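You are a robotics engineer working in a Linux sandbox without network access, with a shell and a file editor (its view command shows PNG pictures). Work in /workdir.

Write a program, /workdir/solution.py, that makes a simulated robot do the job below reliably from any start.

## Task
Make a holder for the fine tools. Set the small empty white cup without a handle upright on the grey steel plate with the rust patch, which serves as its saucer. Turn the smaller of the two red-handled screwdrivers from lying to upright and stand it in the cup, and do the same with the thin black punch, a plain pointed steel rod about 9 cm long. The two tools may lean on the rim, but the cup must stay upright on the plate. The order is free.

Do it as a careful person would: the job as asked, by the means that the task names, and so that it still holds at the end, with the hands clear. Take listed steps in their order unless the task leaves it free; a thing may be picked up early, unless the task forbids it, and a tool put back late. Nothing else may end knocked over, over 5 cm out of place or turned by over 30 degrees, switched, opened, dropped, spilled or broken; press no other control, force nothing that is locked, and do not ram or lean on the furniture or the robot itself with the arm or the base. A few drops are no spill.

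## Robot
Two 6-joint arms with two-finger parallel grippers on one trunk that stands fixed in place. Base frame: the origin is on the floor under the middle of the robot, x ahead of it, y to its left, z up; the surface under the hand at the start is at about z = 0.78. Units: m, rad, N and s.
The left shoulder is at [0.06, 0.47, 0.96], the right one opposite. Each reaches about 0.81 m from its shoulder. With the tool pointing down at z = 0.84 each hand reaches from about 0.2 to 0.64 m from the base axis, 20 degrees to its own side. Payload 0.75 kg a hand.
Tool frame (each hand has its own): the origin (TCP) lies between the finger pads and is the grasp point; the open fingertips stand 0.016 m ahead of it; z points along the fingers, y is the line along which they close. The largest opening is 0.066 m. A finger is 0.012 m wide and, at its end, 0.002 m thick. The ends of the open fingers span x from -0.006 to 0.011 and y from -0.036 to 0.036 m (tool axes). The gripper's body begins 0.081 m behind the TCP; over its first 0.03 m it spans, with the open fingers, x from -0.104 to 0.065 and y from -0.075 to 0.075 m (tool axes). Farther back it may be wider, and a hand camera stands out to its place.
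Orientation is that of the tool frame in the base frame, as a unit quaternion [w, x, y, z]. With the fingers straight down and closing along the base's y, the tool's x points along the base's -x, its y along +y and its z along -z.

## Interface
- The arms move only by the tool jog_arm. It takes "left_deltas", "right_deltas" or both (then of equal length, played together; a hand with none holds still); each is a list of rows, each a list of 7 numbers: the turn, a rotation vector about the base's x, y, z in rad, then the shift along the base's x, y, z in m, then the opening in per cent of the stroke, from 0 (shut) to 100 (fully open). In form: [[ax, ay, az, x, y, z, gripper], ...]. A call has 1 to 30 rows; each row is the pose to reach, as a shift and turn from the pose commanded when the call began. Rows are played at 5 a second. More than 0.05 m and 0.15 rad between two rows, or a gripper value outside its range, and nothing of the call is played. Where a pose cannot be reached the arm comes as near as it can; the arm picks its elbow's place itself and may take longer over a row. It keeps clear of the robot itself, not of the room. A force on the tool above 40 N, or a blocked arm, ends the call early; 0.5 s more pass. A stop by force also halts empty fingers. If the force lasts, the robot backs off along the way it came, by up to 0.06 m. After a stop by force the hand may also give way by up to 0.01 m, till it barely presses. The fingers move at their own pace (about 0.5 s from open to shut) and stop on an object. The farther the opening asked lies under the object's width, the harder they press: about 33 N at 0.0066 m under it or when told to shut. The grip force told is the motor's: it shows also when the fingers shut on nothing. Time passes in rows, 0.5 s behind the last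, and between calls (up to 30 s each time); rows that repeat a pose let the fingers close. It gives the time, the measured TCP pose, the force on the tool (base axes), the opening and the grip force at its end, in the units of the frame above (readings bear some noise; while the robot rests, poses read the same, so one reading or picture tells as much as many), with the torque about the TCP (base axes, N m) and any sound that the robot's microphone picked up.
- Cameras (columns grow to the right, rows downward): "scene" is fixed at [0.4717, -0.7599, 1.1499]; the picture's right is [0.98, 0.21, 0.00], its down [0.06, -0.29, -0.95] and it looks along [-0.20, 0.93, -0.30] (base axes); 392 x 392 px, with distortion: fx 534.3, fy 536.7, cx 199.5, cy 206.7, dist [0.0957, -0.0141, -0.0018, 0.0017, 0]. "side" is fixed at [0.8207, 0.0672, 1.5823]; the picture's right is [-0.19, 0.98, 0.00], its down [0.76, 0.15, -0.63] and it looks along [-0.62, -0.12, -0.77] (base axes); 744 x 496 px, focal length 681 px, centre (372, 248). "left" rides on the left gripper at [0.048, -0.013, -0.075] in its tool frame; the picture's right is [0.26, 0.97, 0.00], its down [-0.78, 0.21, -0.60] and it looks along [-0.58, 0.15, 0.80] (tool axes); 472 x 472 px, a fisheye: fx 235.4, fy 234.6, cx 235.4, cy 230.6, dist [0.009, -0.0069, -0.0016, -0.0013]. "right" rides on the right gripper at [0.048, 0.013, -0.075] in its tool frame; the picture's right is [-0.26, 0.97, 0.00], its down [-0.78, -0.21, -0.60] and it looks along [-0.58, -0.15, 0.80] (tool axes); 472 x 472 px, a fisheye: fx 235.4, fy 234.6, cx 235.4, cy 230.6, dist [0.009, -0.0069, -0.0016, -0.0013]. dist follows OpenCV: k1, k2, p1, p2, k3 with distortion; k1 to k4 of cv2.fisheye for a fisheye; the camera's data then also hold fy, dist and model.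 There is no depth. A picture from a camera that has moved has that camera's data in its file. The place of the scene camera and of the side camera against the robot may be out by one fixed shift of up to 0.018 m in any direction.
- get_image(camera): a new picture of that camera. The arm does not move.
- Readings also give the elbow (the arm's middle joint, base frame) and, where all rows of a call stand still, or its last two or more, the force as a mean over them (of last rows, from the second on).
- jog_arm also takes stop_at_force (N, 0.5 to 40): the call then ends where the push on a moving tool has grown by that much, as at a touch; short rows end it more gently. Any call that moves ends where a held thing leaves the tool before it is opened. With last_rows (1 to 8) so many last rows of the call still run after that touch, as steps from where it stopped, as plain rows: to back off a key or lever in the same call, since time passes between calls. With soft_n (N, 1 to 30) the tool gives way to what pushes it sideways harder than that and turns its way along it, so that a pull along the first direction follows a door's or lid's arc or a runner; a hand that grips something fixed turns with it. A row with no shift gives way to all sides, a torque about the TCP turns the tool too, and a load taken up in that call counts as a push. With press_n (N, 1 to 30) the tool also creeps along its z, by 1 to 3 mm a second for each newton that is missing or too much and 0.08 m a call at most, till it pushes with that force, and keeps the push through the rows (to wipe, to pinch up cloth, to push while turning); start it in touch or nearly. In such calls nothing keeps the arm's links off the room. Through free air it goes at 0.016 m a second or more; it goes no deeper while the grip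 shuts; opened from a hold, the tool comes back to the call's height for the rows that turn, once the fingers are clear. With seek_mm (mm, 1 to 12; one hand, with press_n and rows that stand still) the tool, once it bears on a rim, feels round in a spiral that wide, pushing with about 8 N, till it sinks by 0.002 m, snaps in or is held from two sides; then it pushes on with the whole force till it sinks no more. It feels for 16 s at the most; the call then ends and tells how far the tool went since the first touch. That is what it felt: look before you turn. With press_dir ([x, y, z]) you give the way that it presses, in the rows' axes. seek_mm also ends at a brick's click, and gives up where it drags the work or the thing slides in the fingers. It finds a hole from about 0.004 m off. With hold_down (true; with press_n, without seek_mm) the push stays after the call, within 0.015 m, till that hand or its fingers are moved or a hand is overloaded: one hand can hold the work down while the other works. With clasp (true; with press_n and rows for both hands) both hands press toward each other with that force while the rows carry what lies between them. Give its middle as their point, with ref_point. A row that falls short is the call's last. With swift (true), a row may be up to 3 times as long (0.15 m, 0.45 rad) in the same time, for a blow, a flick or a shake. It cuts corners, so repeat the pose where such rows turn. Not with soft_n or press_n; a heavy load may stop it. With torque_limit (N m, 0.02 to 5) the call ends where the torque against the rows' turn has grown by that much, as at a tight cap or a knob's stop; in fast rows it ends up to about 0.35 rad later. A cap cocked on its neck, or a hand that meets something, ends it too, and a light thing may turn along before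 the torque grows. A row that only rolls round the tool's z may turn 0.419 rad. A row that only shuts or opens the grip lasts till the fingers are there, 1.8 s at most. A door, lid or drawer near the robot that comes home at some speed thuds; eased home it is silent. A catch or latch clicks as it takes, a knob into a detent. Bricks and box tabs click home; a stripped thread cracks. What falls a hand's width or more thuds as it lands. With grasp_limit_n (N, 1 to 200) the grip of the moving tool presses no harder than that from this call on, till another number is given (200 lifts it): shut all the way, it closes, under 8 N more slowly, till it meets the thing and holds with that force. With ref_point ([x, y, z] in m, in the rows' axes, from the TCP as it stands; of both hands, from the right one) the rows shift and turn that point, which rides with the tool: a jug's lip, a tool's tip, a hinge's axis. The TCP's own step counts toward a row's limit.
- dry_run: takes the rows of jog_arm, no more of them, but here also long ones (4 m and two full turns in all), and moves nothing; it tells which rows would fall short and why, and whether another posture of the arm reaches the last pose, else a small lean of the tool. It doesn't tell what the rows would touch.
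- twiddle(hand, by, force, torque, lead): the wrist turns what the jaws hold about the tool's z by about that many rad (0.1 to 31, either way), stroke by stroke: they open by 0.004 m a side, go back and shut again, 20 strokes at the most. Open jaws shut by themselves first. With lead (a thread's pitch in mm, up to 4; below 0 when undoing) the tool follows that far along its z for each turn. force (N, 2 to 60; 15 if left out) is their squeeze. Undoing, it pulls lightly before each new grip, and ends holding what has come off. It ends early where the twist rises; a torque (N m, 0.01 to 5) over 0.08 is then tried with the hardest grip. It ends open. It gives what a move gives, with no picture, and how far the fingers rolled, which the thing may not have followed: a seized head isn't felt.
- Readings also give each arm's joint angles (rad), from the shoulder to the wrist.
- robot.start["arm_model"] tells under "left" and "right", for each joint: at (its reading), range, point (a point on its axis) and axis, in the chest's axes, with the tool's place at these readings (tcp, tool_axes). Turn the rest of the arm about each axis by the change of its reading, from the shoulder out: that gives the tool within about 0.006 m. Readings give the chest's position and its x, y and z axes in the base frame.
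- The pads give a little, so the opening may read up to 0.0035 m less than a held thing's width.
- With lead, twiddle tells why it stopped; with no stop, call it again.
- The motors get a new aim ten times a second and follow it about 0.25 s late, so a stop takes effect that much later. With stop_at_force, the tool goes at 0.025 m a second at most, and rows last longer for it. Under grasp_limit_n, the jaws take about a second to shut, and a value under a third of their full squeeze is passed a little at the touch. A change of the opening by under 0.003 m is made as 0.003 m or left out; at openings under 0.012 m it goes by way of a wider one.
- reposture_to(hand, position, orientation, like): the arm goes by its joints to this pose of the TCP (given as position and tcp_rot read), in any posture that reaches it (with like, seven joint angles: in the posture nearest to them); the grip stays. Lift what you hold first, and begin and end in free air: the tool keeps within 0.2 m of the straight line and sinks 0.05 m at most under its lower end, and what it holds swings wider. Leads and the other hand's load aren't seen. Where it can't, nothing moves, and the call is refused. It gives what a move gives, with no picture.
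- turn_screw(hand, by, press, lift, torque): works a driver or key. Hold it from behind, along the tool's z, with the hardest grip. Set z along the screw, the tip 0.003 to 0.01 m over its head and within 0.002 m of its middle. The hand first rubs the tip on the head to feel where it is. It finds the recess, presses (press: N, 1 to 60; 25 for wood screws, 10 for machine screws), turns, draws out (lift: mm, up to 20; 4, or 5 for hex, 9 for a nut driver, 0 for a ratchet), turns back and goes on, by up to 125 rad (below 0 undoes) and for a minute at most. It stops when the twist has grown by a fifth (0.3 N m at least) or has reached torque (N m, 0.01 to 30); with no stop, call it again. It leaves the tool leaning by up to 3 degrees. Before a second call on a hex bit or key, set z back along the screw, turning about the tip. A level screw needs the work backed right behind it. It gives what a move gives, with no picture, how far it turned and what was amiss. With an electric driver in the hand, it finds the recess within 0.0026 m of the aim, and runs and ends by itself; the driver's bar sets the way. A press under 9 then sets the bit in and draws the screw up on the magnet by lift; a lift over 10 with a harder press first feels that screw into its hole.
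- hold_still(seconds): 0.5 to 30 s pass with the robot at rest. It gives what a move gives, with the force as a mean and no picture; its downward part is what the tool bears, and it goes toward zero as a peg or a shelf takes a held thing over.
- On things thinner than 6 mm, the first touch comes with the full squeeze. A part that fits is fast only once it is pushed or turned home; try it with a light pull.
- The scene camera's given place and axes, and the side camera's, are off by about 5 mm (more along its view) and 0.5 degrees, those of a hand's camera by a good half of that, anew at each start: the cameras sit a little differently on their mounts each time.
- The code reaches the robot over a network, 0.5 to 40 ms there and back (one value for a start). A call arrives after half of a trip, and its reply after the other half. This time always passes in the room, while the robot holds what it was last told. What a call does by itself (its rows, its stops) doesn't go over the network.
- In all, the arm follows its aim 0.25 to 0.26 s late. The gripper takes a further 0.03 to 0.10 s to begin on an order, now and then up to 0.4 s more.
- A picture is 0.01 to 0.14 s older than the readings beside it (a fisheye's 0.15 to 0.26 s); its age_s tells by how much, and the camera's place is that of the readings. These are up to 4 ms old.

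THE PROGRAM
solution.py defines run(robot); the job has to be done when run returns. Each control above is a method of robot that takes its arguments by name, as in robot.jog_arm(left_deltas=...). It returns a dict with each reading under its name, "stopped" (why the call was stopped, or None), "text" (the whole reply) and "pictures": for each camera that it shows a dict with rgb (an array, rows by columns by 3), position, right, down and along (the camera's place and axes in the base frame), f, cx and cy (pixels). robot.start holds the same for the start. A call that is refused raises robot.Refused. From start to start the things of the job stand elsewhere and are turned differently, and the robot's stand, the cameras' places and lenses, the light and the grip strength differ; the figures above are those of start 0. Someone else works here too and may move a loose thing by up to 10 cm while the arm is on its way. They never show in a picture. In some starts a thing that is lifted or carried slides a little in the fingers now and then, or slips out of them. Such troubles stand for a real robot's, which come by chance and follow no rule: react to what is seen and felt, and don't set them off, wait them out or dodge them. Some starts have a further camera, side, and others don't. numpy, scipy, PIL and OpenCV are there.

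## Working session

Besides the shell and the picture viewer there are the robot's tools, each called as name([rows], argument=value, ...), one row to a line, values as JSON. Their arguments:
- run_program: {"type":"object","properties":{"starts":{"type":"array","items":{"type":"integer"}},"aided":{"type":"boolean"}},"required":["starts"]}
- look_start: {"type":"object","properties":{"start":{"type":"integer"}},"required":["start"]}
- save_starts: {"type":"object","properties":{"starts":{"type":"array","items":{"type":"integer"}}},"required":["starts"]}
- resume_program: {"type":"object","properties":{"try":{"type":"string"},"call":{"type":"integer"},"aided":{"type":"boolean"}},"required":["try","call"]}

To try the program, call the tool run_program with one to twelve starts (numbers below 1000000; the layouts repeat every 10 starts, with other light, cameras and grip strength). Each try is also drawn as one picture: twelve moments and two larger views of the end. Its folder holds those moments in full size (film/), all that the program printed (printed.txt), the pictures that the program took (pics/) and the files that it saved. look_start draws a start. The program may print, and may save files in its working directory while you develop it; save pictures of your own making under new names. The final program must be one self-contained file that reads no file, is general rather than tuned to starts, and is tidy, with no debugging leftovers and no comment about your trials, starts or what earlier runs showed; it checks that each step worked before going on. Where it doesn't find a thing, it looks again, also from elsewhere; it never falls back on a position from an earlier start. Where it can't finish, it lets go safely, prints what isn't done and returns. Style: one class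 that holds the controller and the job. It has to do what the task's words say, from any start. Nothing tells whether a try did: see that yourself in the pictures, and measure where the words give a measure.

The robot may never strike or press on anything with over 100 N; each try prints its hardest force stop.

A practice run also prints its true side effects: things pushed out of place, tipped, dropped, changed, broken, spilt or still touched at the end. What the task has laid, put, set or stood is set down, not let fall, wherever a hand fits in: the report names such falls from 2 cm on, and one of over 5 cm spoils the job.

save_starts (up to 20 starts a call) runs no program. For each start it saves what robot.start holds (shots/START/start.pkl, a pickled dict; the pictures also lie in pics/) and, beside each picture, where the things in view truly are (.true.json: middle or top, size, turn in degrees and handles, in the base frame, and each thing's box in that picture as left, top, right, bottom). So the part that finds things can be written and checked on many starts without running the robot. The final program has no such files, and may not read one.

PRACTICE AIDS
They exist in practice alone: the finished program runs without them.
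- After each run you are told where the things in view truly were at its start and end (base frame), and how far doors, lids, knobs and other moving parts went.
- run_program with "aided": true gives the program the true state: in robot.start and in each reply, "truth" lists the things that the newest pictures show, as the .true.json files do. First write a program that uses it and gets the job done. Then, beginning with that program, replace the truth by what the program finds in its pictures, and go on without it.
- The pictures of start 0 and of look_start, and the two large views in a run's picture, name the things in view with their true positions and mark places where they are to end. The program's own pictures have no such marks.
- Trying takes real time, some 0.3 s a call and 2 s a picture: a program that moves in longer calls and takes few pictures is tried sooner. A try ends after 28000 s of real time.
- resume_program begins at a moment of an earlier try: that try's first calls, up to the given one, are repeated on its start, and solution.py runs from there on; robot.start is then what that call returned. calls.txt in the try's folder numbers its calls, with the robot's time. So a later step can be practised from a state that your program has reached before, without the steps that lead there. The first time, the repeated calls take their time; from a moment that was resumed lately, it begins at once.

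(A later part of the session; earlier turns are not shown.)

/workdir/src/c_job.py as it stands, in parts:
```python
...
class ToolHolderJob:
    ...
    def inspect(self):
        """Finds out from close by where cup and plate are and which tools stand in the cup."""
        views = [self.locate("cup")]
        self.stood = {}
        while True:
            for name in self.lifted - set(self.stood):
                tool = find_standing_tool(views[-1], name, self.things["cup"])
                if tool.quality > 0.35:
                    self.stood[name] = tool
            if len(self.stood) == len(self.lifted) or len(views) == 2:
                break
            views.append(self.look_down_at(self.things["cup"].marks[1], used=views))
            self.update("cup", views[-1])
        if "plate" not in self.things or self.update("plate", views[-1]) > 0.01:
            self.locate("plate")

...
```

run_program(starts=[6,7,8,9,11,12,13,14], aided=true)

```text
start 6: the program ran to its end; ended at 182 s after 93 calls; force stops 0; side effects: none; picture: runs/007_start6/film.png
truly, at the start (base frame, m): soap cup middle [0.338, -0.336, 0.815], turned 101.0 degrees; steel plate middle [0.355, -0.186, 0.784], turned -130.0 degrees; small screwdriver middle [0.389, 0.206, 0.786], turned -128.0 degrees; centre punch middle [0.293, 0.114, 0.783], turned 115.0 degrees; large screwdriver middle [0.394, 0.143, 0.792], turned -112.0 degrees; tailstock handwheel middle [0.376, 0.262, 0.883], turned to -0.0 degrees (shut 0.0, open 360.0); t-handle key middle [0.445, 0.085, 0.784], turned -35.0 degrees; wooden mallet middle [0.49, 0.046, 0.811], turned -90.0 degrees; black lever middle [0.455, 0.152, 0.787], turned -162.0 degrees; motor shaft middle [0.515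, 0.164, 0.8], turned to -0.0 degrees (shut 0.0, open 360.0); sheet offcut middle [0.546, 0.005, 0.781], turned -90.0 degrees; spare motor middle [0.542, 0.201, 0.828], turned -118.0 degrees; feed handwheel middle [0.312, 0.28, 0.815], turned to 0.0 degrees (shut 0.0, open 360.0); tailstock quill middle [0.376, 0.332, 0.885], slid to 0.0 (shut -0.008, open 0.014); spacer tube middle [0.576, 0.002, 0.787], turned -117.0 degrees; drill lever middle [0.686, -0.445, 1.043], turned to -0.0 degrees (shut 0.0, open 72.0)
truly, at the end (base frame, m): soap cup middle [0.353, -0.187, 0.823], turned 121.0 degrees; steel plate middle [0.355, -0.186, 0.784], turned -130.0 degrees; small screwdriver middle [0.357, -0.176, 0.835], turned 95.0 degrees; centre punch middle [0.293, 0.116, 0.783], turned 115.0 degrees; half-turned bar middle [0.376, 0.427, 0.885], turned 86.0 degrees; live centre middle [0.376, 0.356, 0.885], turned to 0.0 degrees (shut 0.0, open 360.0); first chuck jaw middle [0.384, 0.48, 0.898], slid to 0.0 (shut 0.0, open 0.004); second chuck jaw middle [0.36, 0.48, 0.885], slid to 0.0 (shut 0.0, open 0.004); tailstock quill middle [0.376, 0.332, 0.885], slid to 0.0 (shut -0.008, open 0.014); cross slide middle [0.322, 0.393, 0.849], slid to -0.0 (shut -0.022, open 0.009); lathe chuck middle [0.376, 0.495, 0.885], turned to 0.0 degrees (shut 0.0, open 360.0); chuck ring middle [0.376, 0.505, 0.885], turned to 2.0 degrees (shut 0.0, open 170.0); cross slide handwheel middle [0.234, 0.403, 0.827], turned to -0.0 degrees (shut 0.0, open 360.0); tailstock handwheel middle [0.376, 0.262, 0.883], turned to -0.0 degrees (shut 0.0, open 360.0); lathe carriage middle [0.316, 0.403, 0.825], slid to 0.0 (shut -0.066, open 0.018); swarf ball middle [0.356, 0.35, 0.837], turned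 -90.0 degrees
truly, parts that move: tailstock handwheel turns from 0 (shut) to 360 (open) degrees: -0 at the start, -0 to -0 on the way, -0 at the end; motor shaft turns from 0 (shut) to 360 (open) degrees: -0 at the start, -0 to -0 on the way, -0 at the end; feed handwheel turns from 0 (shut) to 360 (open) degrees: 0 at the start, 0 to 0 on the way, 0 at the end; tailstock quill slides from -8 (shut) to 14 (open) mm: 0 at the start, 0 to 0 on the way, 0 at the end; drill lever turns from 0 (shut) to 72 (open) degrees: -0 at the start, -0 to -0 on the way, -0 at the end; live centre turns from 0 (shut) to 360 (open) degrees: 0 at the start, 0 to 0 on the way, 0 at the end; cross slide slides from -22 (shut) to 9 (open) mm: -0 at the start, -0 to -0 on the way, -0 at the end; first chuck jaw slides from 0 (shut) to 4 (open) mm: 0 at the start, 0 to 0 on the way, 0 at the end
stand_tool: the left arm stopped in row 6 (left hand): the held thing left the tool; the commanded pose is now
Done: the cup is on the plate and both tools stand in it.

start 7: the program ran to its end; ended at 205 s after 98 calls; force stops 0; side effects: none; picture: runs/007_start7/film.png
truly, at the start (base frame, m): soap cup middle [0.314, -0.157, 0.815], turned 50.0 degrees; steel plate middle [0.448, -0.084, 0.784], turned 96.0 degrees; small screwdriver middle [0.389, 0.256, 0.786], turned -128.0 degrees; centre punch middle [0.311, 0.068, 0.783], turned -179.0 degrees; large screwdriver middle [0.394, 0.192, 0.792], turned -112.0 degrees; tailstock handwheel middle [0.376, 0.312, 0.883], turned to -0.0 degrees (shut 0.0, open 360.0); t-handle key middle [0.445, 0.134, 0.784], turned -35.0 degrees; wooden mallet middle [0.49, 0.096, 0.811], turned -90.0 degrees; black lever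 middle [0.455, 0.202, 0.787], turned -162.0 degrees; socket screw middle [0.439, 0.214, 0.783], turned 71.0 degrees; motor shaft middle [0.515, 0.214, 0.8], turned to -0.0 degrees (shut 0.0, open 360.0); feed handwheel middle [0.312, 0.33, 0.815], turned to 0.0 degrees (shut 0.0, open 360.0); tailstock quill middle [0.376, 0.382, 0.885], slid to 0.0 (shut -0.008, open 0.014); sheet offcut middle [0.546, 0.055, 0.781], turned -90.0 degrees; spare motor middle [0.542, 0.251, 0.828], turned -118.0 degrees; live centre middle [0.376, 0.406, 0.885], turned to 0.0 degrees (shut 0.0, open 360.0)
truly, at the end (base frame, m): soap cup middle [0.447, -0.082, 0.823], turned 44.0 degrees; steel plate middle [0.448, -0.084, 0.784], turned 96.0 degrees; small screwdriver middle [0.443, -0.088, 0.831], turned -35.0 degrees; centre punch middle [0.457, -0.087, 0.833], turned -32.0 degrees; live centre middle [0.376, 0.406, 0.885], turned to 0.0 degrees (shut 0.0, open 360.0); tailstock quill middle [0.376, 0.382, 0.885], slid to 0.0 (shut -0.008, open 0.014); half-turned bar middle [0.376, 0.476, 0.885], turned 86.0 degrees; tailstock handwheel middle [0.376, 0.312, 0.883], turned to -0.0 degrees (shut 0.0, open 360.0); cross slide middle [0.322, 0.443, 0.849], slid to -0.0 (shut -0.022, open 0.009); swarf ball middle [0.356, 0.4, 0.837], turned -90.0 degrees; lathe chuck middle [0.376, 0.545, 0.885], turned to 0.0 degrees (shut 0.0, open 360.0); cross slide handwheel middle [0.234, 0.453, 0.827], turned to -0.0 degrees (shut 0.0, open 360.0); lathe carriage middle [0.316, 0.453, 0.825], slid to 0.0 (shut -0.066, open 0.018); feed handwheel middle [0.312, 0.33, 0.815], turned to 0.0 degrees (shut 0.0, open 360.0); cord switch middle [0.261, 0.619, 0.795], turned -139.0 degrees; motor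 lead middle [0.533, 0.346, 0.822]
truly, parts that move: tailstock handwheel turns from 0 (shut) to 360 (open) degrees: -0 at the start, -0 to -0 on the way, -0 at the end; motor shaft turns from 0 (shut) to 360 (open) degrees: -0 at the start, -0 to -0 on the way, -0 at the end; feed handwheel turns from 0 (shut) to 360 (open) degrees: 0 at the start, 0 to 0 on the way, 0 at the end; tailstock quill slides from -8 (shut) to 14 (open) mm: 0 at the start, 0 to 0 on the way, 0 at the end; live centre turns from 0 (shut) to 360 (open) degrees: 0 at the start, 0 to 0 on the way, 0 at the end; cross slide slides from -22 (shut) to 9 (open) mm: -0 at the start, -0 to -0 on the way, -0 at the end; first chuck jaw slides from 0 (shut) to 4 (open) mm: 0 at the start, 0 to 0 on the way, 0 at the end; second chuck jaw slides from 0 (shut) to 4 (open) mm: 0 at the start, 0 to 0 on the way, 0 at the end
Done: the cup is on the plate and both tools stand in it.

start 8: the program ran to its end; ended at 264 s after 135 calls; force stops 0; side effects: none; picture: runs/007_start8/film.png
truly, at the start (base frame, m): soap cup middle [0.34, -0.296, 0.815], turned 162.0 degrees; steel plate middle [0.397, -0.176, 0.784], turned 82.0 degrees; small screwdriver middle [0.389, 0.206, 0.786], turned -128.0 degrees; centre punch middle [0.317, -0.003, 0.783], turned -17.0 degrees; large screwdriver middle [0.394, 0.143, 0.792], turned -112.0 degrees; t-handle key middle [0.445, 0.085, 0.784], turned -35.0 degrees; tailstock handwheel middle [0.376, 0.262, 0.883], turned to -0.0 degrees (shut 0.0, open 360.0); wooden mallet middle [0.49, 0.046, 0.811], turned -90.0 degrees; black lever middle [0.455, 0.152, 0.787], turned -162.0 degrees; motor shaft middle [0.515, 0.164, 0.8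], turned to -0.0 degrees (shut 0.0, open 360.0); sheet offcut middle [0.546, 0.005, 0.781], turned -90.0 degrees; spare motor middle [0.542, 0.201, 0.828], turned -118.0 degrees; spacer tube middle [0.576, 0.002, 0.787], turned -117.0 degrees; feed handwheel middle [0.312, 0.28, 0.815], turned to 0.0 degrees (shut 0.0, open 360.0); ball-peen hammer middle [0.616, 0.012, 0.791], turned -124.0 degrees; live centre middle [0.376, 0.356, 0.885], turned to 0.0 degrees (shut 0.0, open 360.0)
truly, at the end (base frame, m): soap cup middle [0.395, -0.168, 0.823], turned 170.0 degrees; steel plate middle [0.397, -0.176, 0.784], turned 82.0 degrees; small screwdriver middle [0.389, -0.177, 0.832], turned -33.0 degrees; centre punch middle [0.398, -0.168, 0.83], turned -46.0 degrees; half-turned bar middle [0.376, 0.427, 0.885], turned 86.0 degrees; first chuck jaw middle [0.384, 0.48, 0.898], slid to 0.0 (shut 0.0, open 0.004); live centre middle [0.376, 0.356, 0.885], turned to 0.0 degrees (shut 0.0, open 360.0); cross slide middle [0.322, 0.393, 0.849], slid to -0.0 (shut -0.022, open 0.009); lathe chuck middle [0.376, 0.495, 0.885], turned to 0.0 degrees (shut 0.0, open 360.0); cross slide handwheel middle [0.234, 0.403, 0.827], turned to -0.0 degrees (shut 0.0, open 360.0); tailstock handwheel middle [0.376, 0.262, 0.883], turned to -0.0 degrees (shut 0.0, open 360.0); lathe carriage middle [0.316, 0.403, 0.825], slid to 0.0 (shut -0.066, open 0.018); paper strip middle [0.29, 0.414, 0.788], its own corners [[0.283, 0.528, 0.788], [0.283, 0.301, 0.788], [0.296, 0.301, 0.788], [0.296, 0.528, 0.788]], 100% lying open; feed handwheel middle [0.312, 0.28, 0.815], turned to 0.0 degrees (shut 0.0, open 360.0); cord switch middle [0.26, 0.569, 0.795], turned -139.0 degrees; barrel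 plug middle [0.485, 0.357, 0.785], turned -46.0 degrees
truly, parts that move: tailstock handwheel turns from 0 (shut) to 360 (open) degrees: -0 at the start, -0 to -0 on the way, -0 at the end; motor shaft turns from 0 (shut) to 360 (open) degrees: -0 at the start, -0 to -0 on the way, -0 at the end; feed handwheel turns from 0 (shut) to 360 (open) degrees: 0 at the start, 0 to 0 on the way, 0 at the end; live centre turns from 0 (shut) to 360 (open) degrees: 0 at the start, 0 to 0 on the way, 0 at the end; cross slide slides from -22 (shut) to 9 (open) mm: -0 at the start, -0 to -0 on the way, -0 at the end; first chuck jaw slides from 0 (shut) to 4 (open) mm: 0 at the start, 0 to 0 on the way, 0 at the end; second chuck jaw slides from 0 (shut) to 4 (open) mm: 0 at the start, 0 to 0 on the way, 0 at the end; lathe chuck turns from 0 (shut) to 360 (open) degrees: 0 at the start, 0 to 0 on the way, 0 at the end
stand_tool: the screwdriver is not in the cup
Done: the cup is on the plate and both tools stand in it.

start 9: the program ran to its end; ended at 192 s after 99 calls; force stops 0; side effects: none; picture: runs/007_start9/film.png
truly, at the start (base frame, m): soap cup middle [0.446, -0.241, 0.815], turned -148.0 degrees; steel plate middle [0.457, -0.097, 0.784], turned 0.0 degrees; small screwdriver middle [0.389, 0.256, 0.786], turned -128.0 degrees; centre punch middle [0.3, -0.027, 0.783], turned -93.0 degrees; large screwdriver middle [0.394, 0.192, 0.792], turned -112.0 degrees; t-handle key middle [0.445, 0.134, 0.784], turned -35.0 degrees; tailstock handwheel middle [0.376, 0.312, 0.883], turned to -0.0 degrees (shut 0.0, open 360.0); wooden mallet middle [0.49, 0.096, 0.811], turned -90.0 degrees; black lever middle [0.455, 0.202, 0.787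], turned -162.0 degrees; sheet offcut middle [0.546, 0.055, 0.781], turned -90.0 degrees; motor shaft middle [0.515, 0.214, 0.8], turned to -0.0 degrees (shut 0.0, open 360.0); spacer tube middle [0.576, 0.052, 0.787], turned -117.0 degrees; spare motor middle [0.542, 0.251, 0.828], turned -118.0 degrees; feed handwheel middle [0.312, 0.33, 0.815], turned to 0.0 degrees (shut 0.0, open 360.0); tailstock quill middle [0.376, 0.382, 0.885], slid to 0.0 (shut -0.008, open 0.014); ball-peen hammer middle [0.616, 0.062, 0.791], turned -124.0 degrees
truly, at the end (base frame, m): soap cup middle [0.459, -0.099, 0.823], turned -132.0 degrees; steel plate middle [0.457, -0.097, 0.784], turned 0.0 degrees; small screwdriver middle [0.457, -0.101, 0.831], turned -39.0 degrees; centre punch middle [0.468, -0.102, 0.833], turned -19.0 degrees; live centre middle [0.376, 0.406, 0.885], turned to 0.0 degrees (shut 0.0, open 360.0); tailstock quill middle [0.376, 0.382, 0.885], slid to 0.0 (shut -0.008, open 0.014); half-turned bar middle [0.376, 0.476, 0.885], turned 86.0 degrees; cross slide middle [0.322, 0.443, 0.849], slid to -0.0 (shut -0.022, open 0.009); tailstock handwheel middle [0.376, 0.312, 0.883], turned to -0.0 degrees (shut 0.0, open 360.0); first chuck jaw middle [0.384, 0.53, 0.898], slid to 0.0 (shut 0.0, open 0.004); second chuck jaw middle [0.361, 0.53, 0.885], slid to 0.0 (shut 0.0, open 0.004); lathe chuck middle [0.376, 0.545, 0.885], turned to 0.0 degrees (shut 0.0, open 360.0); swarf ball middle [0.356, 0.4, 0.837], turned -90.0 degrees; swarf tangle middle [0.33, 0.398, 0.829], turned -90.0 degrees; cross slide handwheel middle [0.234, 0.453, 0.827], turned to -0.0 degrees (shut 0.0, open 360.0); chuck ring middle [0.376, 0.555, 0.885], turned to 2.0 degrees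 (shut 0.0, open 170.0)
truly, parts that move: tailstock handwheel turns from 0 (shut) to 360 (open) degrees: -0 at the start, -0 to -0 on the way, -0 at the end; motor shaft turns from 0 (shut) to 360 (open) degrees: -0 at the start, -0 to -0 on the way, -0 at the end; feed handwheel turns from 0 (shut) to 360 (open) degrees: 0 at the start, 0 to 0 on the way, 0 at the end; tailstock quill slides from -8 (shut) to 14 (open) mm: 0 at the start, 0 to 0 on the way, 0 at the end; live centre turns from 0 (shut) to 360 (open) degrees: 0 at the start, 0 to 0 on the way, 0 at the end; cross slide slides from -22 (shut) to 9 (open) mm: -0 at the start, -0 to -0 on the way, -0 at the end; first chuck jaw slides from 0 (shut) to 4 (open) mm: 0 at the start, 0 to 0 on the way, 0 at the end; lathe carriage slides from -66 (shut) to 18 (open) mm: 0 at the start, 0 to 0 on the way, 0 at the end
Done: the cup is on the plate and both tools stand in it.

start 11: the program ran to its end; ended at 191 s after 99 calls; force stops 0; side effects: none; picture: runs/007_start11/film.png
truly, at the start (base frame, m): soap cup middle [0.42, -0.247, 0.815], turned 174.0 degrees; steel plate middle [0.435, -0.133, 0.784], turned 169.0 degrees; small screwdriver middle [0.389, 0.256, 0.786], turned -128.0 degrees; centre punch middle [0.283, -0.109, 0.783], turned 140.0 degrees; drill lever middle [0.686, -0.395, 1.043], turned to -0.0 degrees (shut 0.0, open 72.0); large screwdriver middle [0.394, 0.193, 0.792], turned -112.0 degrees; drill switch middle [0.689, -0.35, 0.972], turned to 0.0 degrees (shut 0.0, open 24.0); emery stick middle [0.541, -0.355, 0.785], turned 85.0 degrees; t-handle key middle [0.445, 0.135, 0.784], turned -35.0 degrees; drill quill middle [0.72, -0.35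, 0.948], slid to -0.0 (shut 0.0, open 0.036); tailstock handwheel middle [0.376, 0.312, 0.883], turned to -0.0 degrees (shut 0.0, open 360.0); hand file middle [0.588, -0.364, 0.791], turned 94.0 degrees; wooden mallet middle [0.49, 0.096, 0.811], turned -90.0 degrees; black lever middle [0.455, 0.202, 0.787], turned -162.0 degrees; table clamp screw middle [0.657, -0.35, 0.816], turned to 0.0 degrees (shut 0.0, open 360.0); drill chuck middle [0.72, -0.35, 0.897], turned to 0.0 degrees (shut 0.0, open 360.0)
truly, at the end (base frame, m): soap cup middle [0.437, -0.132, 0.823], turned -169.0 degrees; steel plate middle [0.435, -0.133, 0.784], turned 169.0 degrees; small screwdriver middle [0.431, -0.137, 0.831], turned 135.0 degrees; centre punch middle [0.444, -0.135, 0.833], turned -30.0 degrees; half-turned bar middle [0.376, 0.477, 0.885], turned 86.0 degrees; tailstock handwheel middle [0.376, 0.312, 0.883], turned to -0.0 degrees (shut 0.0, open 360.0); cross slide middle [0.322, 0.443, 0.849], slid to -0.0 (shut -0.022, open 0.009); first chuck jaw middle [0.384, 0.53, 0.898], slid to 0.0 (shut 0.0, open 0.004); second chuck jaw middle [0.36, 0.53, 0.885], slid to 0.0 (shut 0.0, open 0.004); lathe chuck middle [0.376, 0.545, 0.885], turned to 0.0 degrees (shut 0.0, open 360.0); cross slide handwheel middle [0.234, 0.453, 0.827], turned to -0.0 degrees (shut 0.0, open 360.0); chuck ring middle [0.376, 0.555, 0.885], turned to 2.0 degrees (shut 0.0, open 170.0); third chuck jaw middle [0.384, 0.53, 0.872], slid to 0.0 (shut 0.0, open 0.004); lathe carriage middle [0.316, 0.453, 0.825], slid to 0.0 (shut -0.066, open 0.018); feed handwheel middle [0.312, 0.33, 0.815], turned to 0.0 degrees (shut 0.0, open 360.0); paper strip middle [0.29, 0.464, 0.788], its own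 corners [[0.283, 0.578, 0.788], [0.283, 0.351, 0.788], [0.296, 0.351, 0.788], [0.296, 0.578, 0.788]], 100% lying open
truly, parts that move: drill lever turns from 0 (shut) to 72 (open) degrees: -0 at the start, -0 to -0 on the way, -0 at the end; drill switch turns from 0 (shut) to 24 (open) degrees: 0 at the start, 0 to 0 on the way, 0 at the end; drill quill slides from 0 (shut) to 36 (open) mm: -0 at the start, -0 to -0 on the way, -0 at the end; tailstock handwheel turns from 0 (shut) to 360 (open) degrees: -0 at the start, -0 to -0 on the way, -0 at the end; table clamp screw turns from 0 (shut) to 360 (open) degrees: 0 at the start, 0 to 0 on the way, 0 at the end; drill chuck turns from 0 (shut) to 360 (open) degrees: 0 at the start, 0 to 0 on the way, 0 at the end; motor shaft turns from 0 (shut) to 360 (open) degrees: -0 at the start, -0 to -0 on the way, -0 at the end; feed handwheel turns from 0 (shut) to 360 (open) degrees: 0 at the start, 0 to 0 on the way, 0 at the end
Done: the cup is on the plate and both tools stand in it.

start 12: the program ran to its end; ended at 464 s after 226 calls; force stops 2, the hardest at 40 N; side effects: none; picture: runs/007_start12/film.png
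truly, at the start (base frame, m): soap cup middle [0.385, -0.104, 0.815], turned 24.0 degrees; steel plate middle [0.512, -0.092, 0.784], turned -81.0 degrees; small screwdriver middle [0.439, 0.256, 0.786], turned -128.0 degrees; centre punch middle [0.332, 0.008, 0.783], turned -108.0 degrees; tailstock handwheel middle [0.426, 0.312, 0.883], turned to -0.0 degrees (shut 0.0, open 360.0); large screwdriver middle [0.444, 0.193, 0.792], turned -112.0 degrees; tailstock quill middle [0.426, 0.382, 0.885], slid to 0.0 (shut -0.008, open 0.014); feed handwheel middle [0.362, 0.33, 0.815], turned to 0.0 degrees (shut 0.0, open 360.0); live centre middle [0.426, 0.406, 0.885], turned to 0.0 degrees (shut 0.0, open 360.0); swarf tangle middle [0.38, 0.398, 0.829], turned -90.0 degrees; black lever middle [0.505, 0.202, 0.787], turned -162.0 degrees; swarf ball middle [0.406, 0.4, 0.837], turned -90.0 degrees; t-handle key middle [0.495, 0.135, 0.784], turned -35.0 degrees; cross slide middle [0.372, 0.443, 0.849], slid to -0.0 (shut -0.022, open 0.009); wooden mallet middle [0.54, 0.096, 0.811], turned -90.0 degrees; motor shaft middle [0.565, 0.214, 0.8], turned to -0.0 degrees (shut 0.0, open 360.0)
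truly, at the end (base frame, m): soap cup middle [0.513, -0.093, 0.823], turned 7.0 degrees; steel plate middle [0.512, -0.092, 0.784], turned -81.0 degrees; small screwdriver middle [0.431, 0.036, 0.786], turned 75.0 degrees; centre punch middle [0.33, 0.005, 0.783], turned -108.0 degrees; tailstock quill middle [0.426, 0.382, 0.885], slid to 0.0 (shut -0.008, open 0.014); live centre middle [0.426, 0.406, 0.885], turned to 0.0 degrees (shut 0.0, open 360.0); cross slide middle [0.372, 0.443, 0.849], slid to -0.0 (shut -0.022, open 0.009); half-turned bar middle [0.426, 0.477, 0.885], turned 86.0 degrees; tailstock handwheel middle [0.426, 0.312, 0.883], turned to -0.0 degrees (shut 0.0, open 360.0); cross slide handwheel middle [0.284, 0.453, 0.827], turned to -0.0 degrees (shut 0.0, open 360.0); second chuck jaw middle [0.41, 0.53, 0.885], slid to 0.0 (shut 0.0, open 0.004); first chuck jaw middle [0.434, 0.53, 0.898], slid to 0.0 (shut 0.0, open 0.004); swarf tangle middle [0.38, 0.398, 0.829], turned -90.0 degrees; swarf ball middle [0.406, 0.4, 0.837], turned -90.0 degrees; lathe carriage middle [0.366, 0.453, 0.825], slid to 0.0 (shut -0.066, open 0.018); lathe chuck middle [0.426, 0.545, 0.885], turned to 0.0 degrees (shut 0.0, open 360.0)
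truly, parts that move: tailstock handwheel turns from 0 (shut) to 360 (open) degrees: -0 at the start, -0 to -0 on the way, -0 at the end; tailstock quill slides from -8 (shut) to 14 (open) mm: 0 at the start, 0 to 0 on the way, 0 at the end; feed handwheel turns from 0 (shut) to 360 (open) degrees: 0 at the start, 0 to 0 on the way, 0 at the end; live centre turns from 0 (shut) to 360 (open) degrees: 0 at the start, 0 to 0 on the way, 0 at the end; cross slide slides from -22 (shut) to 9 (open) mm: -0 at the start, -0 to -0 on the way, -0 at the end; motor shaft turns from 0 (shut) to 360 (open) degrees: -0 at the start, -0 to -0 on the way, -0 at the end; lathe carriage slides from -66 (shut) to 18 (open) mm: 0 at the start, 0 to 0 on the way, 0 at the end; first chuck jaw slides from 0 (shut) to 4 (open) mm: 0 at the start, 0 to 0 on the way, 0 at the end
stand_tool: the right arm stopped in row 6 (right hand): the held thing left the tool; the commanded pose is n
stand_tool: the left arm stopped in row 7 (left hand): the held thing left the tool; the commanded pose is now
stand_tool: the left arm stopped in row 7 (left hand): the held thing left the tool; the commanded pose is now
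stand_tool: the left arm fell short
stand_tool: the left arm stopped in row 7 (left hand): the force on the tool passed its limit at 40 N (the rea
stand_tool: the right arm fell short
stand_tool: the left arm stopped in row 10 (left hand): the force on the tool passed its limit at 40 N (the re
Not done: the screwdriver is not in the cup.

start 13: the program ran to its end; ended at 202 s after 97 calls; force stops 0; side effects: none; picture: runs/007_start13/film.png
truly, at the start (base frame, m): soap cup middle [0.35, -0.239, 0.815], turned 129.0 degrees; steel plate middle [0.458, -0.101, 0.784], turned 94.0 degrees; small screwdriver middle [0.389, 0.256, 0.786], turned -128.0 degrees; centre punch middle [0.271, 0.111, 0.783], turned 84.0 degrees; tailstock handwheel middle [0.376, 0.312, 0.883], turned to -0.0 degrees (shut 0.0, open 360.0); large screwdriver middle [0.394, 0.193, 0.792], turned -112.0 degrees; t-handle key middle [0.445, 0.135, 0.784], turned -35.0 degrees; brass bar middle [0.595, -0.154, 0.791], turned 86.0 degrees; aluminium bar middle [0.595, -0.111, 0.791], turned 87.0 degrees; bar tray middle [0.595, -0.153, 0.785], turned -90.0 degrees; feed handwheel middle [0.312, 0.33, 0.815], turned to 0.0 degrees (shut 0.0, open 360.0); black lever middle [0.455, 0.202, 0.787], turned -162.0 degrees; wooden mallet middle [0.49, 0.096, 0.811], turned -90.0 degrees; tailstock quill middle [0.376, 0.382, 0.885], slid to 0.0 (shut -0.008, open 0.014); emery stick middle [0.541, -0.355, 0.785], turned 85.0 degrees; live centre middle [0.376, 0.406, 0.885], turned to 0.0 degrees (shut 0.0, open 360.0)
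truly, at the end (base frame, m): soap cup middle [0.462, -0.1, 0.823], turned 134.0 degrees; steel plate middle [0.458, -0.101, 0.784], turned 94.0 degrees; small screwdriver middle [0.463, -0.1, 0.834], turned -27.0 degrees; centre punch middle [0.472, -0.104, 0.833], turned -25.0 degrees; live centre middle [0.376, 0.406, 0.885], turned to 0.0 degrees (shut 0.0, open 360.0); tailstock quill middle [0.376, 0.382, 0.885], slid to 0.0 (shut -0.008, open 0.014); half-turned bar middle [0.376, 0.477, 0.885], turned 86.0 degrees; tailstock handwheel middle [0.376, 0.312, 0.883], turned to -0.0 degrees (shut 0.0, open 360.0); cross slide middle [0.322, 0.443, 0.849], slid to -0.0 (shut -0.022, open 0.009); cross slide handwheel middle [0.234, 0.453, 0.827], turned to -0.0 degrees (shut 0.0, open 360.0); feed handwheel middle [0.312, 0.33, 0.815], turned to 0.0 degrees (shut 0.0, open 360.0); large screwdriver middle [0.394, 0.193, 0.792], turned -112.0 degrees; switch cord middle [0.265, 0.495, 0.704]; spare motor middle [0.542, 0.251, 0.828], turned -118.0 degrees; black lever middle [0.455, 0.202, 0.787], turned -162.0 degrees; drill lever middle [0.686, -0.395, 1.043], turned to -0.0 degrees (shut 0.0, open 72.0)
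truly, parts that move: tailstock handwheel turns from 0 (shut) to 360 (open) degrees: -0 at the start, -0 to -0 on the way, -0 at the end; feed handwheel turns from 0 (shut) to 360 (open) degrees: 0 at the start, 0 to 0 on the way, 0 at the end; tailstock quill slides from -8 (shut) to 14 (open) mm: 0 at the start, 0 to 0 on the way, 0 at the end; live centre turns from 0 (shut) to 360 (open) degrees: 0 at the start, 0 to 0 on the way, 0 at the end; motor shaft turns from 0 (shut) to 360 (open) degrees: -0 at the start, -0 to -0 on the way, -0 at the end; drill lever turns from 0 (shut) to 72 (open) degrees: -0 at the start, -0 to -0 on the way, -0 at the end; cross slide slides from -22 (shut) to 9 (open) mm: -0 at the start, -0 to -0 on the way, -0 at the end; first chuck jaw slides from 0 (shut) to 4 (open) mm: 0 at the start, 0 to 0 on the way, 0 at the end
Done: the cup is on the plate and both tools stand in it.

start 14: the program ran to its end; ended at 253 s after 125 calls; force stops 0; side effects: none; picture: runs/007_start14/film.png
truly, at the start (base frame, m): soap cup middle [0.468, -0.328, 0.815], turned -177.0 degrees; steel plate middle [0.505, -0.169, 0.784], turned -101.0 degrees; small screwdriver middle [0.439, 0.206, 0.786], turned -128.0 degrees; centre punch middle [0.346, -0.046, 0.783], turned -18.0 degrees; large screwdriver middle [0.444, 0.143, 0.792], turned -112.0 degrees; tailstock handwheel middle [0.426, 0.262, 0.883], turned to -0.0 degrees (shut 0.0, open 360.0); t-handle key middle [0.495, 0.085, 0.784], turned -35.0 degrees; feed handwheel middle [0.362, 0.28, 0.815], turned to 0.0 degrees (shut 0.0, open 360.0); black lever middle [0.505, 0.152, 0.787], turned -162.0 degrees; wooden mallet middle [0.54, 0.046, 0.811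], turned -90.0 degrees; tailstock quill middle [0.426, 0.332, 0.885], slid to 0.0 (shut -0.008, open 0.014); motor shaft middle [0.565, 0.164, 0.8], turned to -0.0 degrees (shut 0.0, open 360.0); live centre middle [0.426, 0.356, 0.885], turned to 0.0 degrees (shut 0.0, open 360.0); sheet offcut middle [0.596, 0.005, 0.781], turned -90.0 degrees; swarf tangle middle [0.38, 0.348, 0.829], turned -90.0 degrees; swarf ball middle [0.406, 0.35, 0.837], turned -90.0 degrees
truly, at the end (base frame, m): soap cup middle [0.504, -0.158, 0.823], turned -142.0 degrees; steel plate middle [0.505, -0.169, 0.784], turned -101.0 degrees; small screwdriver middle [0.498, -0.146, 0.835], turned 93.0 degrees; centre punch middle [0.503, -0.168, 0.833], turned -116.0 degrees; half-turned bar middle [0.426, 0.427, 0.885], turned 86.0 degrees; second chuck jaw middle [0.41, 0.48, 0.885], slid to 0.0 (shut 0.0, open 0.004); live centre middle [0.426, 0.356, 0.885], turned to 0.0 degrees (shut 0.0, open 360.0); cross slide middle [0.372, 0.393, 0.849], slid to -0.0 (shut -0.022, open 0.009); first chuck jaw middle [0.434, 0.48, 0.898], slid to 0.0 (shut 0.0, open 0.004); tailstock quill middle [0.426, 0.332, 0.885], slid to 0.0 (shut -0.008, open 0.014); lathe chuck middle [0.426, 0.495, 0.885], turned to 0.0 degrees (shut 0.0, open 360.0); chuck ring middle [0.426, 0.505, 0.885], turned to 2.0 degrees (shut 0.0, open 170.0); lathe carriage middle [0.366, 0.403, 0.825], slid to 0.0 (shut -0.066, open 0.018); swarf tangle middle [0.38, 0.348, 0.829], turned -90.0 degrees; swarf ball middle [0.406, 0.35, 0.837], turned -90.0 degrees; tailstock handwheel middle [0.426, 0.262, 0.883], turned to -0.0 degrees (shut 0.0, open 360.0)
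truly, parts that move: tailstock handwheel turns from 0 (shut) to 360 (open) degrees: -0 at the start, -0 to -0 on the way, -0 at the end; feed handwheel turns from 0 (shut) to 360 (open) degrees: 0 at the start, 0 to 0 on the way, 0 at the end; tailstock quill slides from -8 (shut) to 14 (open) mm: 0 at the start, 0 to 0 on the way, 0 at the end; motor shaft turns from 0 (shut) to 360 (open) degrees: -0 at the start, -0 to -0 on the way, -0 at the end; live centre turns from 0 (shut) to 360 (open) degrees: 0 at the start, 0 to 0 on the way, 0 at the end; cross slide slides from -22 (shut) to 9 (open) mm: -0 at the start, -0 to -0 on the way, -0 at the end; first chuck jaw slides from 0 (shut) to 4 (open) mm: 0 at the start, 0 to 0 on the way, 0 at the end; second chuck jaw slides from 0 (shut) to 4 (open) mm: 0 at the start, 0 to 0 on the way, 0 at the end
stand_tool: the punch did not stay in view
Done: the cup is on the plate and both tools stand in it.
```

```bash
cd /workdir; for s in 6 7 8 9 11 12 13 14; do echo "== $s"; grep -E "update_held|!!|find_standing|>>>" runs/007_start$s/dbg.txt | sed -E 's/mid .* d /d /; s/find_standing_tool/STAND/; s/ +/ /g' | cut -c1-130; done
```

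```text
== 6
30 update_held cup 0.0017 d [-3.1 -3.5 -0.5]
33 update_held cup 0.0154 d [-2.4 -3.2 -0.3]
37 update_held cup 0.0006 d [-2.6 -2.8 0. ]
 !! 57 jog_arm ['stopped in row 6 (left hand): the held thing left the tool; the commanded pose is now the measured one']
>>> stand_tool: the left arm stopped in row 6 (left hand): the held thing left the tool; the commanded pose is now the measured on
 STAND ['punch'] (0.66, [[0.3322, -0.1897, 0.8719], [0.3504, -0.1637, 0.792]])
79 update_held screwdriver 0.0 d [-2.5 -2.4 0.6]
81 update_held screwdriver 0.0 d [-3.8 -1.7 0.9]
84 update_held screwdriver 0.0 d [-5. -0.6 2.3]
 STAND ['screwdriver'] (0.87, [[0.3593, -0.161, 0.8769], [0.3622, -0.1838, 0.792]])
 STAND ['punch'] (0.68, [[0.3327, -0.1895, 0.8721], [0.3505, -0.1638, 0.792]])
>>> Done: the cup is on the plate and both tools stand in it.
== 7
30 update_held cup 0.0025 d [-0.7 3.1 -0.8]
33 update_held cup 0.0024 d [-1. 3.2 -1. ]
57 update_held punch 0.0 d [0.3 0.7 0.9]
59 update_held punch 0.0 d [ 0.5 1.4 -0.7]
63 update_held punch 0.0 d [-0.2 1.8 -0.6]
 STAND ['punch'] (0.85, [[0.4692, -0.098, 0.8769], [0.456, -0.0827, 0.7933]])
85 update_held screwdriver 0.0 d [-2.3 -0.6 0.8]
87 update_held screwdriver 0.0 d [ 0.9 -0.3 2.1]
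89 update_held screwdriver 0.0 d [1.3 0.3 2.2]
 STAND ['screwdriver'] (0.86, [[0.4631, -0.1031, 0.8699], [0.4269, -0.0788, 0.7935]])
 STAND ['punch'] (0.81, [[0.4488, -0.1076, 0.8787], [0.4395, -0.1016, 0.7935]])
>>> Done: the cup is on the plate and both tools stand in it.
== 8
30 update_held cup 0.0011 d [ 2.4 2.4 -0.9]
32 update_held cup 0.0044 d [ 1.8 3.2 -1.2]
34 update_held cup 0.0006 d [ 1.3 3.5 -1.2]
53 update_held punch 0.0 d [-3.1 3. -0. ]
55 update_held punch 0.0 d [ 0.2 2.6 -3.5]
60 update_held punch 0.0 d [ 1.6 4. -3.7]
 STAND ['punch'] (0.84, [[0.4167, -0.1928, 0.8784], [0.4139, -0.1877, 0.7926]])
82 update_held screwdriver 0.0 d [-4.6 0.5 0.9]
84 update_held screwdriver 0.0 d [ 8.5 -10.9 -2.6]
88 update_held screwdriver 0.0 d [13.3 -8.7 5.5]
>>> stand_tool: the screwdriver is not in the cup
 STAND ['screwdriver'] (-0.29, [[0.3883, -0.1908, 0.8777], [0.4075, -0.186, 0.792]])
 STAND ['punch'] (0.91, [[0.4086, -0.1901, 0.8731], [0.3989, -0.1631, 0.792]])
 STAND ['screwdriver'] (-0.44, [[0.389, -0.193, 0.8781], [0.4017, -0.1774, 0.7924]])
122 update_held screwdriver 0.0 d [1.7 3.5 0.6]
124 update_held screwdriver 0.0 d [1.3 1.6 1. ]
126 update_held screwdriver 0.0 d [1.9 2.5 1.1]
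 STAND ['screwdriver'] (0.78, [[0.4037, -0.1913, 0.8746], [0.3809, -0.1698, 0.7924]])
 STAND ['punch'] (0.71, [[0.3911, -0.195, 0.8769], [0.3833, -0.1809, 0.7924]])
>>> Done: the cup is on the plate and both tools stand in it.
== 9
36 update_held cup 0.0014 d [ 5.2 -1.2 -0.5]
38 update_held cup 0.0018 d [ 5.2 -0.9 0.7]
58 update_held punch 0.0 d [4.9 0.1 0.6]
60 update_held punch 0.0 d [ 4.3 -0.4 -0.5]
64 update_held punch 0.0 d [ 4.1 -1.2 -0.9]
 STAND ['punch'] (0.86, [[0.4775, -0.1063, 0.8753], [0.4571, -0.1, 0.792]])
84 update_held screwdriver 0.0 d [2.4 2.7 0.4]
86 update_held screwdriver 0.0 d [1.5 3.4 2.9]
90 update_held screwdriver 0.0 d [1.3 5.2 1.7]
 STAND ['punch'] (0.56, [[0.4591, -0.1233, 0.8766], [0.4631, -0.1085, 0.792]])
 STAND ['screwdriver'] (0.84, [[0.4713, -0.1169, 0.8662], [0.434, -0.0878, 0.792]])
>>> Done: the cup is on the plate and both tools stand in it.
== 11
31 update_held cup 0.0013 d [ 5.6 -2.3 -1. ]
33 update_held cup 0.0015 d [ 4.9 -3. -0.6]
53 update_held punch 0.0 d [ 4.5 -1.5 0.3]
55 update_held punch 0.0 d [ 5.8 -3.5 -2.6]
60 update_held punch 0.0 d [ 4.8 -2. -1.5]
 STAND ['punch'] (0.84, [[0.4541, -0.1447, 0.8725], [0.4292, -0.1276, 0.792]])
82 update_held screwdriver 0.0 d [ 4. -2.7 -0.5]
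84 update_held screwdriver 0.0 d [10.8 -6.2 -3.6]
90 update_held screwdriver 0.0 d [10.2 -5.1 1.7]
 STAND ['screwdriver'] (0.84, [[0.4109, -0.1189, 0.8709], [0.441, -0.1438, 0.792]])
 STAND ['punch'] (0.74, [[0.4097, -0.1315, 0.8779], [0.4134, -0.1292, 0.792]])
>>> Done: the cup is on the plate and both tools stand in it.
== 12
34 update_held cup 0.003 d [ 4.6 0.1 -1.6]
38 update_held cup 0.0022 d [ 3.5 0.3 -0.6]
 !! 60 jog_arm ['stopped in row 6 (right hand): the held thing left the tool; the commanded pose is now the measured one']
>>> stand_tool: the right arm stopped in row 6 (right hand): the held thing left the tool; the commanded pose is now the measured 
 STAND ['punch'] (0.8, [[0.4854, -0.0959, 0.8733], [0.506, -0.116, 0.7923]])
 !! 77 jog_arm ['stopped in row 7 (left hand): the held thing left the tool; the commanded pose is now the measured one']
>>> stand_tool: the left arm stopped in row 7 (left hand): the held thing left the tool; the commanded pose is now the measured on
 STAND ['screwdriver'] (-0.41, [[0.4996, -0.1146, 0.8758], [0.5242, -0.1124, 0.7913]])
 STAND ['punch'] (0.83, [[0.4862, -0.0977, 0.8731], [0.4968, -0.0733, 0.7913]])
 STAND ['screwdriver'] (-0.29, [[0.488, -0.1082, 0.8752], [0.5165, -0.1115, 0.792]])
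 !! 102 jog_arm ['stopped in row 7 (left hand): the held thing left the tool; the commanded pose is now the measured one']
>>> stand_tool: the left arm stopped in row 7 (left hand): the held thing left the tool; the commanded pose is now the measured on
 STAND ['screwdriver'] (-0.37, [[0.5017, -0.1148, 0.8767], [0.5262, -0.1103, 0.7923]])
 STAND ['punch'] (0.84, [[0.4872, -0.0979, 0.8742], [0.4965, -0.0736, 0.7923]])
 STAND ['screwdriver'] (-0.33, [[0.4815, -0.0912, 0.8764], [0.506, -0.0963, 0.792]])
130 update_held screwdriver 0.0 d [ 2.2 -0.5 -0. ]
 !! 131 jog_arm ['left hand out of reach, approached as far as the arm can: row 22 (row 22: the arm is stretched; short by 0.009 m
>>> stand_tool: the left arm fell short
 STAND ['screwdriver'] (-0.63, [[0.5264, -0.0896, 0.879], [0.533, -0.1009, 0.792]])
 STAND ['punch'] (0.78, [[0.485, -0.0952, 0.8735], [0.5018, -0.0735, 0.792]])
 STAND ['screwdriver'] (-0.3, [[0.4866, -0.0795, 0.8759], [0.513, -0.0776, 0.792]])
164 update_held screwdriver 0.0 d [2.3 2.1 0.1]
166 update_held screwdriver 0.0 d [ 29.7 -11.3 -11.2]
 !! 167 jog_arm ['stopped in row 7 (left hand): the force on the tool passed its limit at 40 N (the readings are from after the st
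>>> stand_tool: the left arm stopped in row 7 (left hand): the force on the tool passed its limit at 40 N (the readings are from a
 STAND ['screwdriver'] (-0.63, [[0.4949, -0.1067, 0.8784], [0.4939, -0.09, 0.792]])
 STAND ['punch'] (0.84, [[0.4875, -0.0977, 0.8745], [0.4956, -0.0747, 0.792]])
 STAND ['screwdriver'] (-0.33, [[0.4858, -0.0848, 0.8758], [0.5103, -0.0737, 0.792]])
 !! 182 jog_arm ['right hand out of reach, approached as far as the arm can: row 1 (row 1: the arm is stretched; short by 0.012 m 
>>> stand_tool: the right arm fell short
 STAND ['screwdriver'] (-0.55, [[0.514, -0.1132, 0.8798], [0.5232, -0.1135, 0.7923]])
 STAND ['punch'] (0.69, [[0.4831, -0.0981, 0.8701], [0.5083, -0.0716, 0.7923]])
 STAND ['screwdriver'] (-0.41, [[0.4838, -0.0994, 0.8738], [0.5048, -0.0746, 0.792]])
210 update_held screwdriver 0.0 d [ 2.3 1.8 -0.2]
212 update_held screwdriver 0.0 d [ 2.7 -0.2 2. ]
 !! 213 jog_arm ['stopped in row 10 (left hand): the force on the tool passed its limit at 40 N (the readings are from after the s
>>> stand_tool: the left arm stopped in row 10 (left hand): the force on the tool passed its limit at 40 N (the readings are from 
 STAND ['screwdriver'] (-0.74, [[0.5245, -0.1037, 0.8799], [0.5226, -0.1082, 0.792]])
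 STAND ['punch'] (0.86, [[0.4865, -0.0964, 0.8724], [0.5028, -0.0707, 0.792]])
 STAND ['screwdriver'] (-0.32, [[0.4991, -0.1169, 0.8738], [0.5282, -0.1022, 0.792]])
>>> Not done: the screwdriver is not in the cup.
== 13
30 update_held cup 0.003 d [ 0.6 3. -1.4]
32 update_held cup 0.0019 d [-0.8 3. -2.1]
54 update_held punch 0.0 d [-0.3 0.2 0.4]
56 update_held punch 0.0 d [-0.6 -0.5 -1. ]
58 update_held punch 0.0 d [-0.1 -0.1 -2.8]
 STAND ['punch'] (0.82, [[0.4822, -0.1143, 0.8771], [0.4709, -0.1012, 0.7929]])
83 update_held screwdriver 0.0 d [-4.1 -1.5 0.6]
85 update_held screwdriver 0.0 d [ 1.5 -0.8 0.5]
88 update_held screwdriver 0.0 d [ 2.4 -0.1 -0.1]
 STAND ['screwdriver'] (0.84, [[0.4782, -0.1109, 0.8725], [0.4471, -0.0959, 0.7916]])
 STAND ['punch'] (0.81, [[0.4365, -0.0983, 0.8676], [0.4746, -0.0854, 0.7916]])
>>> Done: the cup is on the plate and both tools stand in it.
== 14
34 update_held cup 0.0029 d [-2.8 -3.5 -0.8]
37 update_held cup 0.0017 d [-2.6 -2.9 -0.8]
>>> stand_tool: the punch did not stay in view
87 update_held punch 0.0 d [ 2.3 -4. 0.5]
89 update_held punch 0.0 d [ 2.3 -1.3 -1. ]
92 update_held punch 0.0 d [ 1.9 -4.9 3. ]
 STAND ['punch'] (0.68, [[0.5017, -0.1788, 0.8764], [0.5157, -0.1703, 0.792]])
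112 update_held screwdriver 0.0 d [-1.9 -4.4 0.6]
114 update_held screwdriver 0.0 d [-2.4 -1.6 1.9]
116 update_held screwdriver 0.0 d [-3.3 -0.6 1.8]
 STAND ['punch'] (0.68, [[0.4892, -0.144, 0.8778], [0.495, -0.1307, 0.7931]])
 STAND ['screwdriver'] (0.85, [[0.4994, -0.1338, 0.8787], [0.5005, -0.1542, 0.7931]])
>>> Done: the cup is on the plate and both tools stand in it.
```

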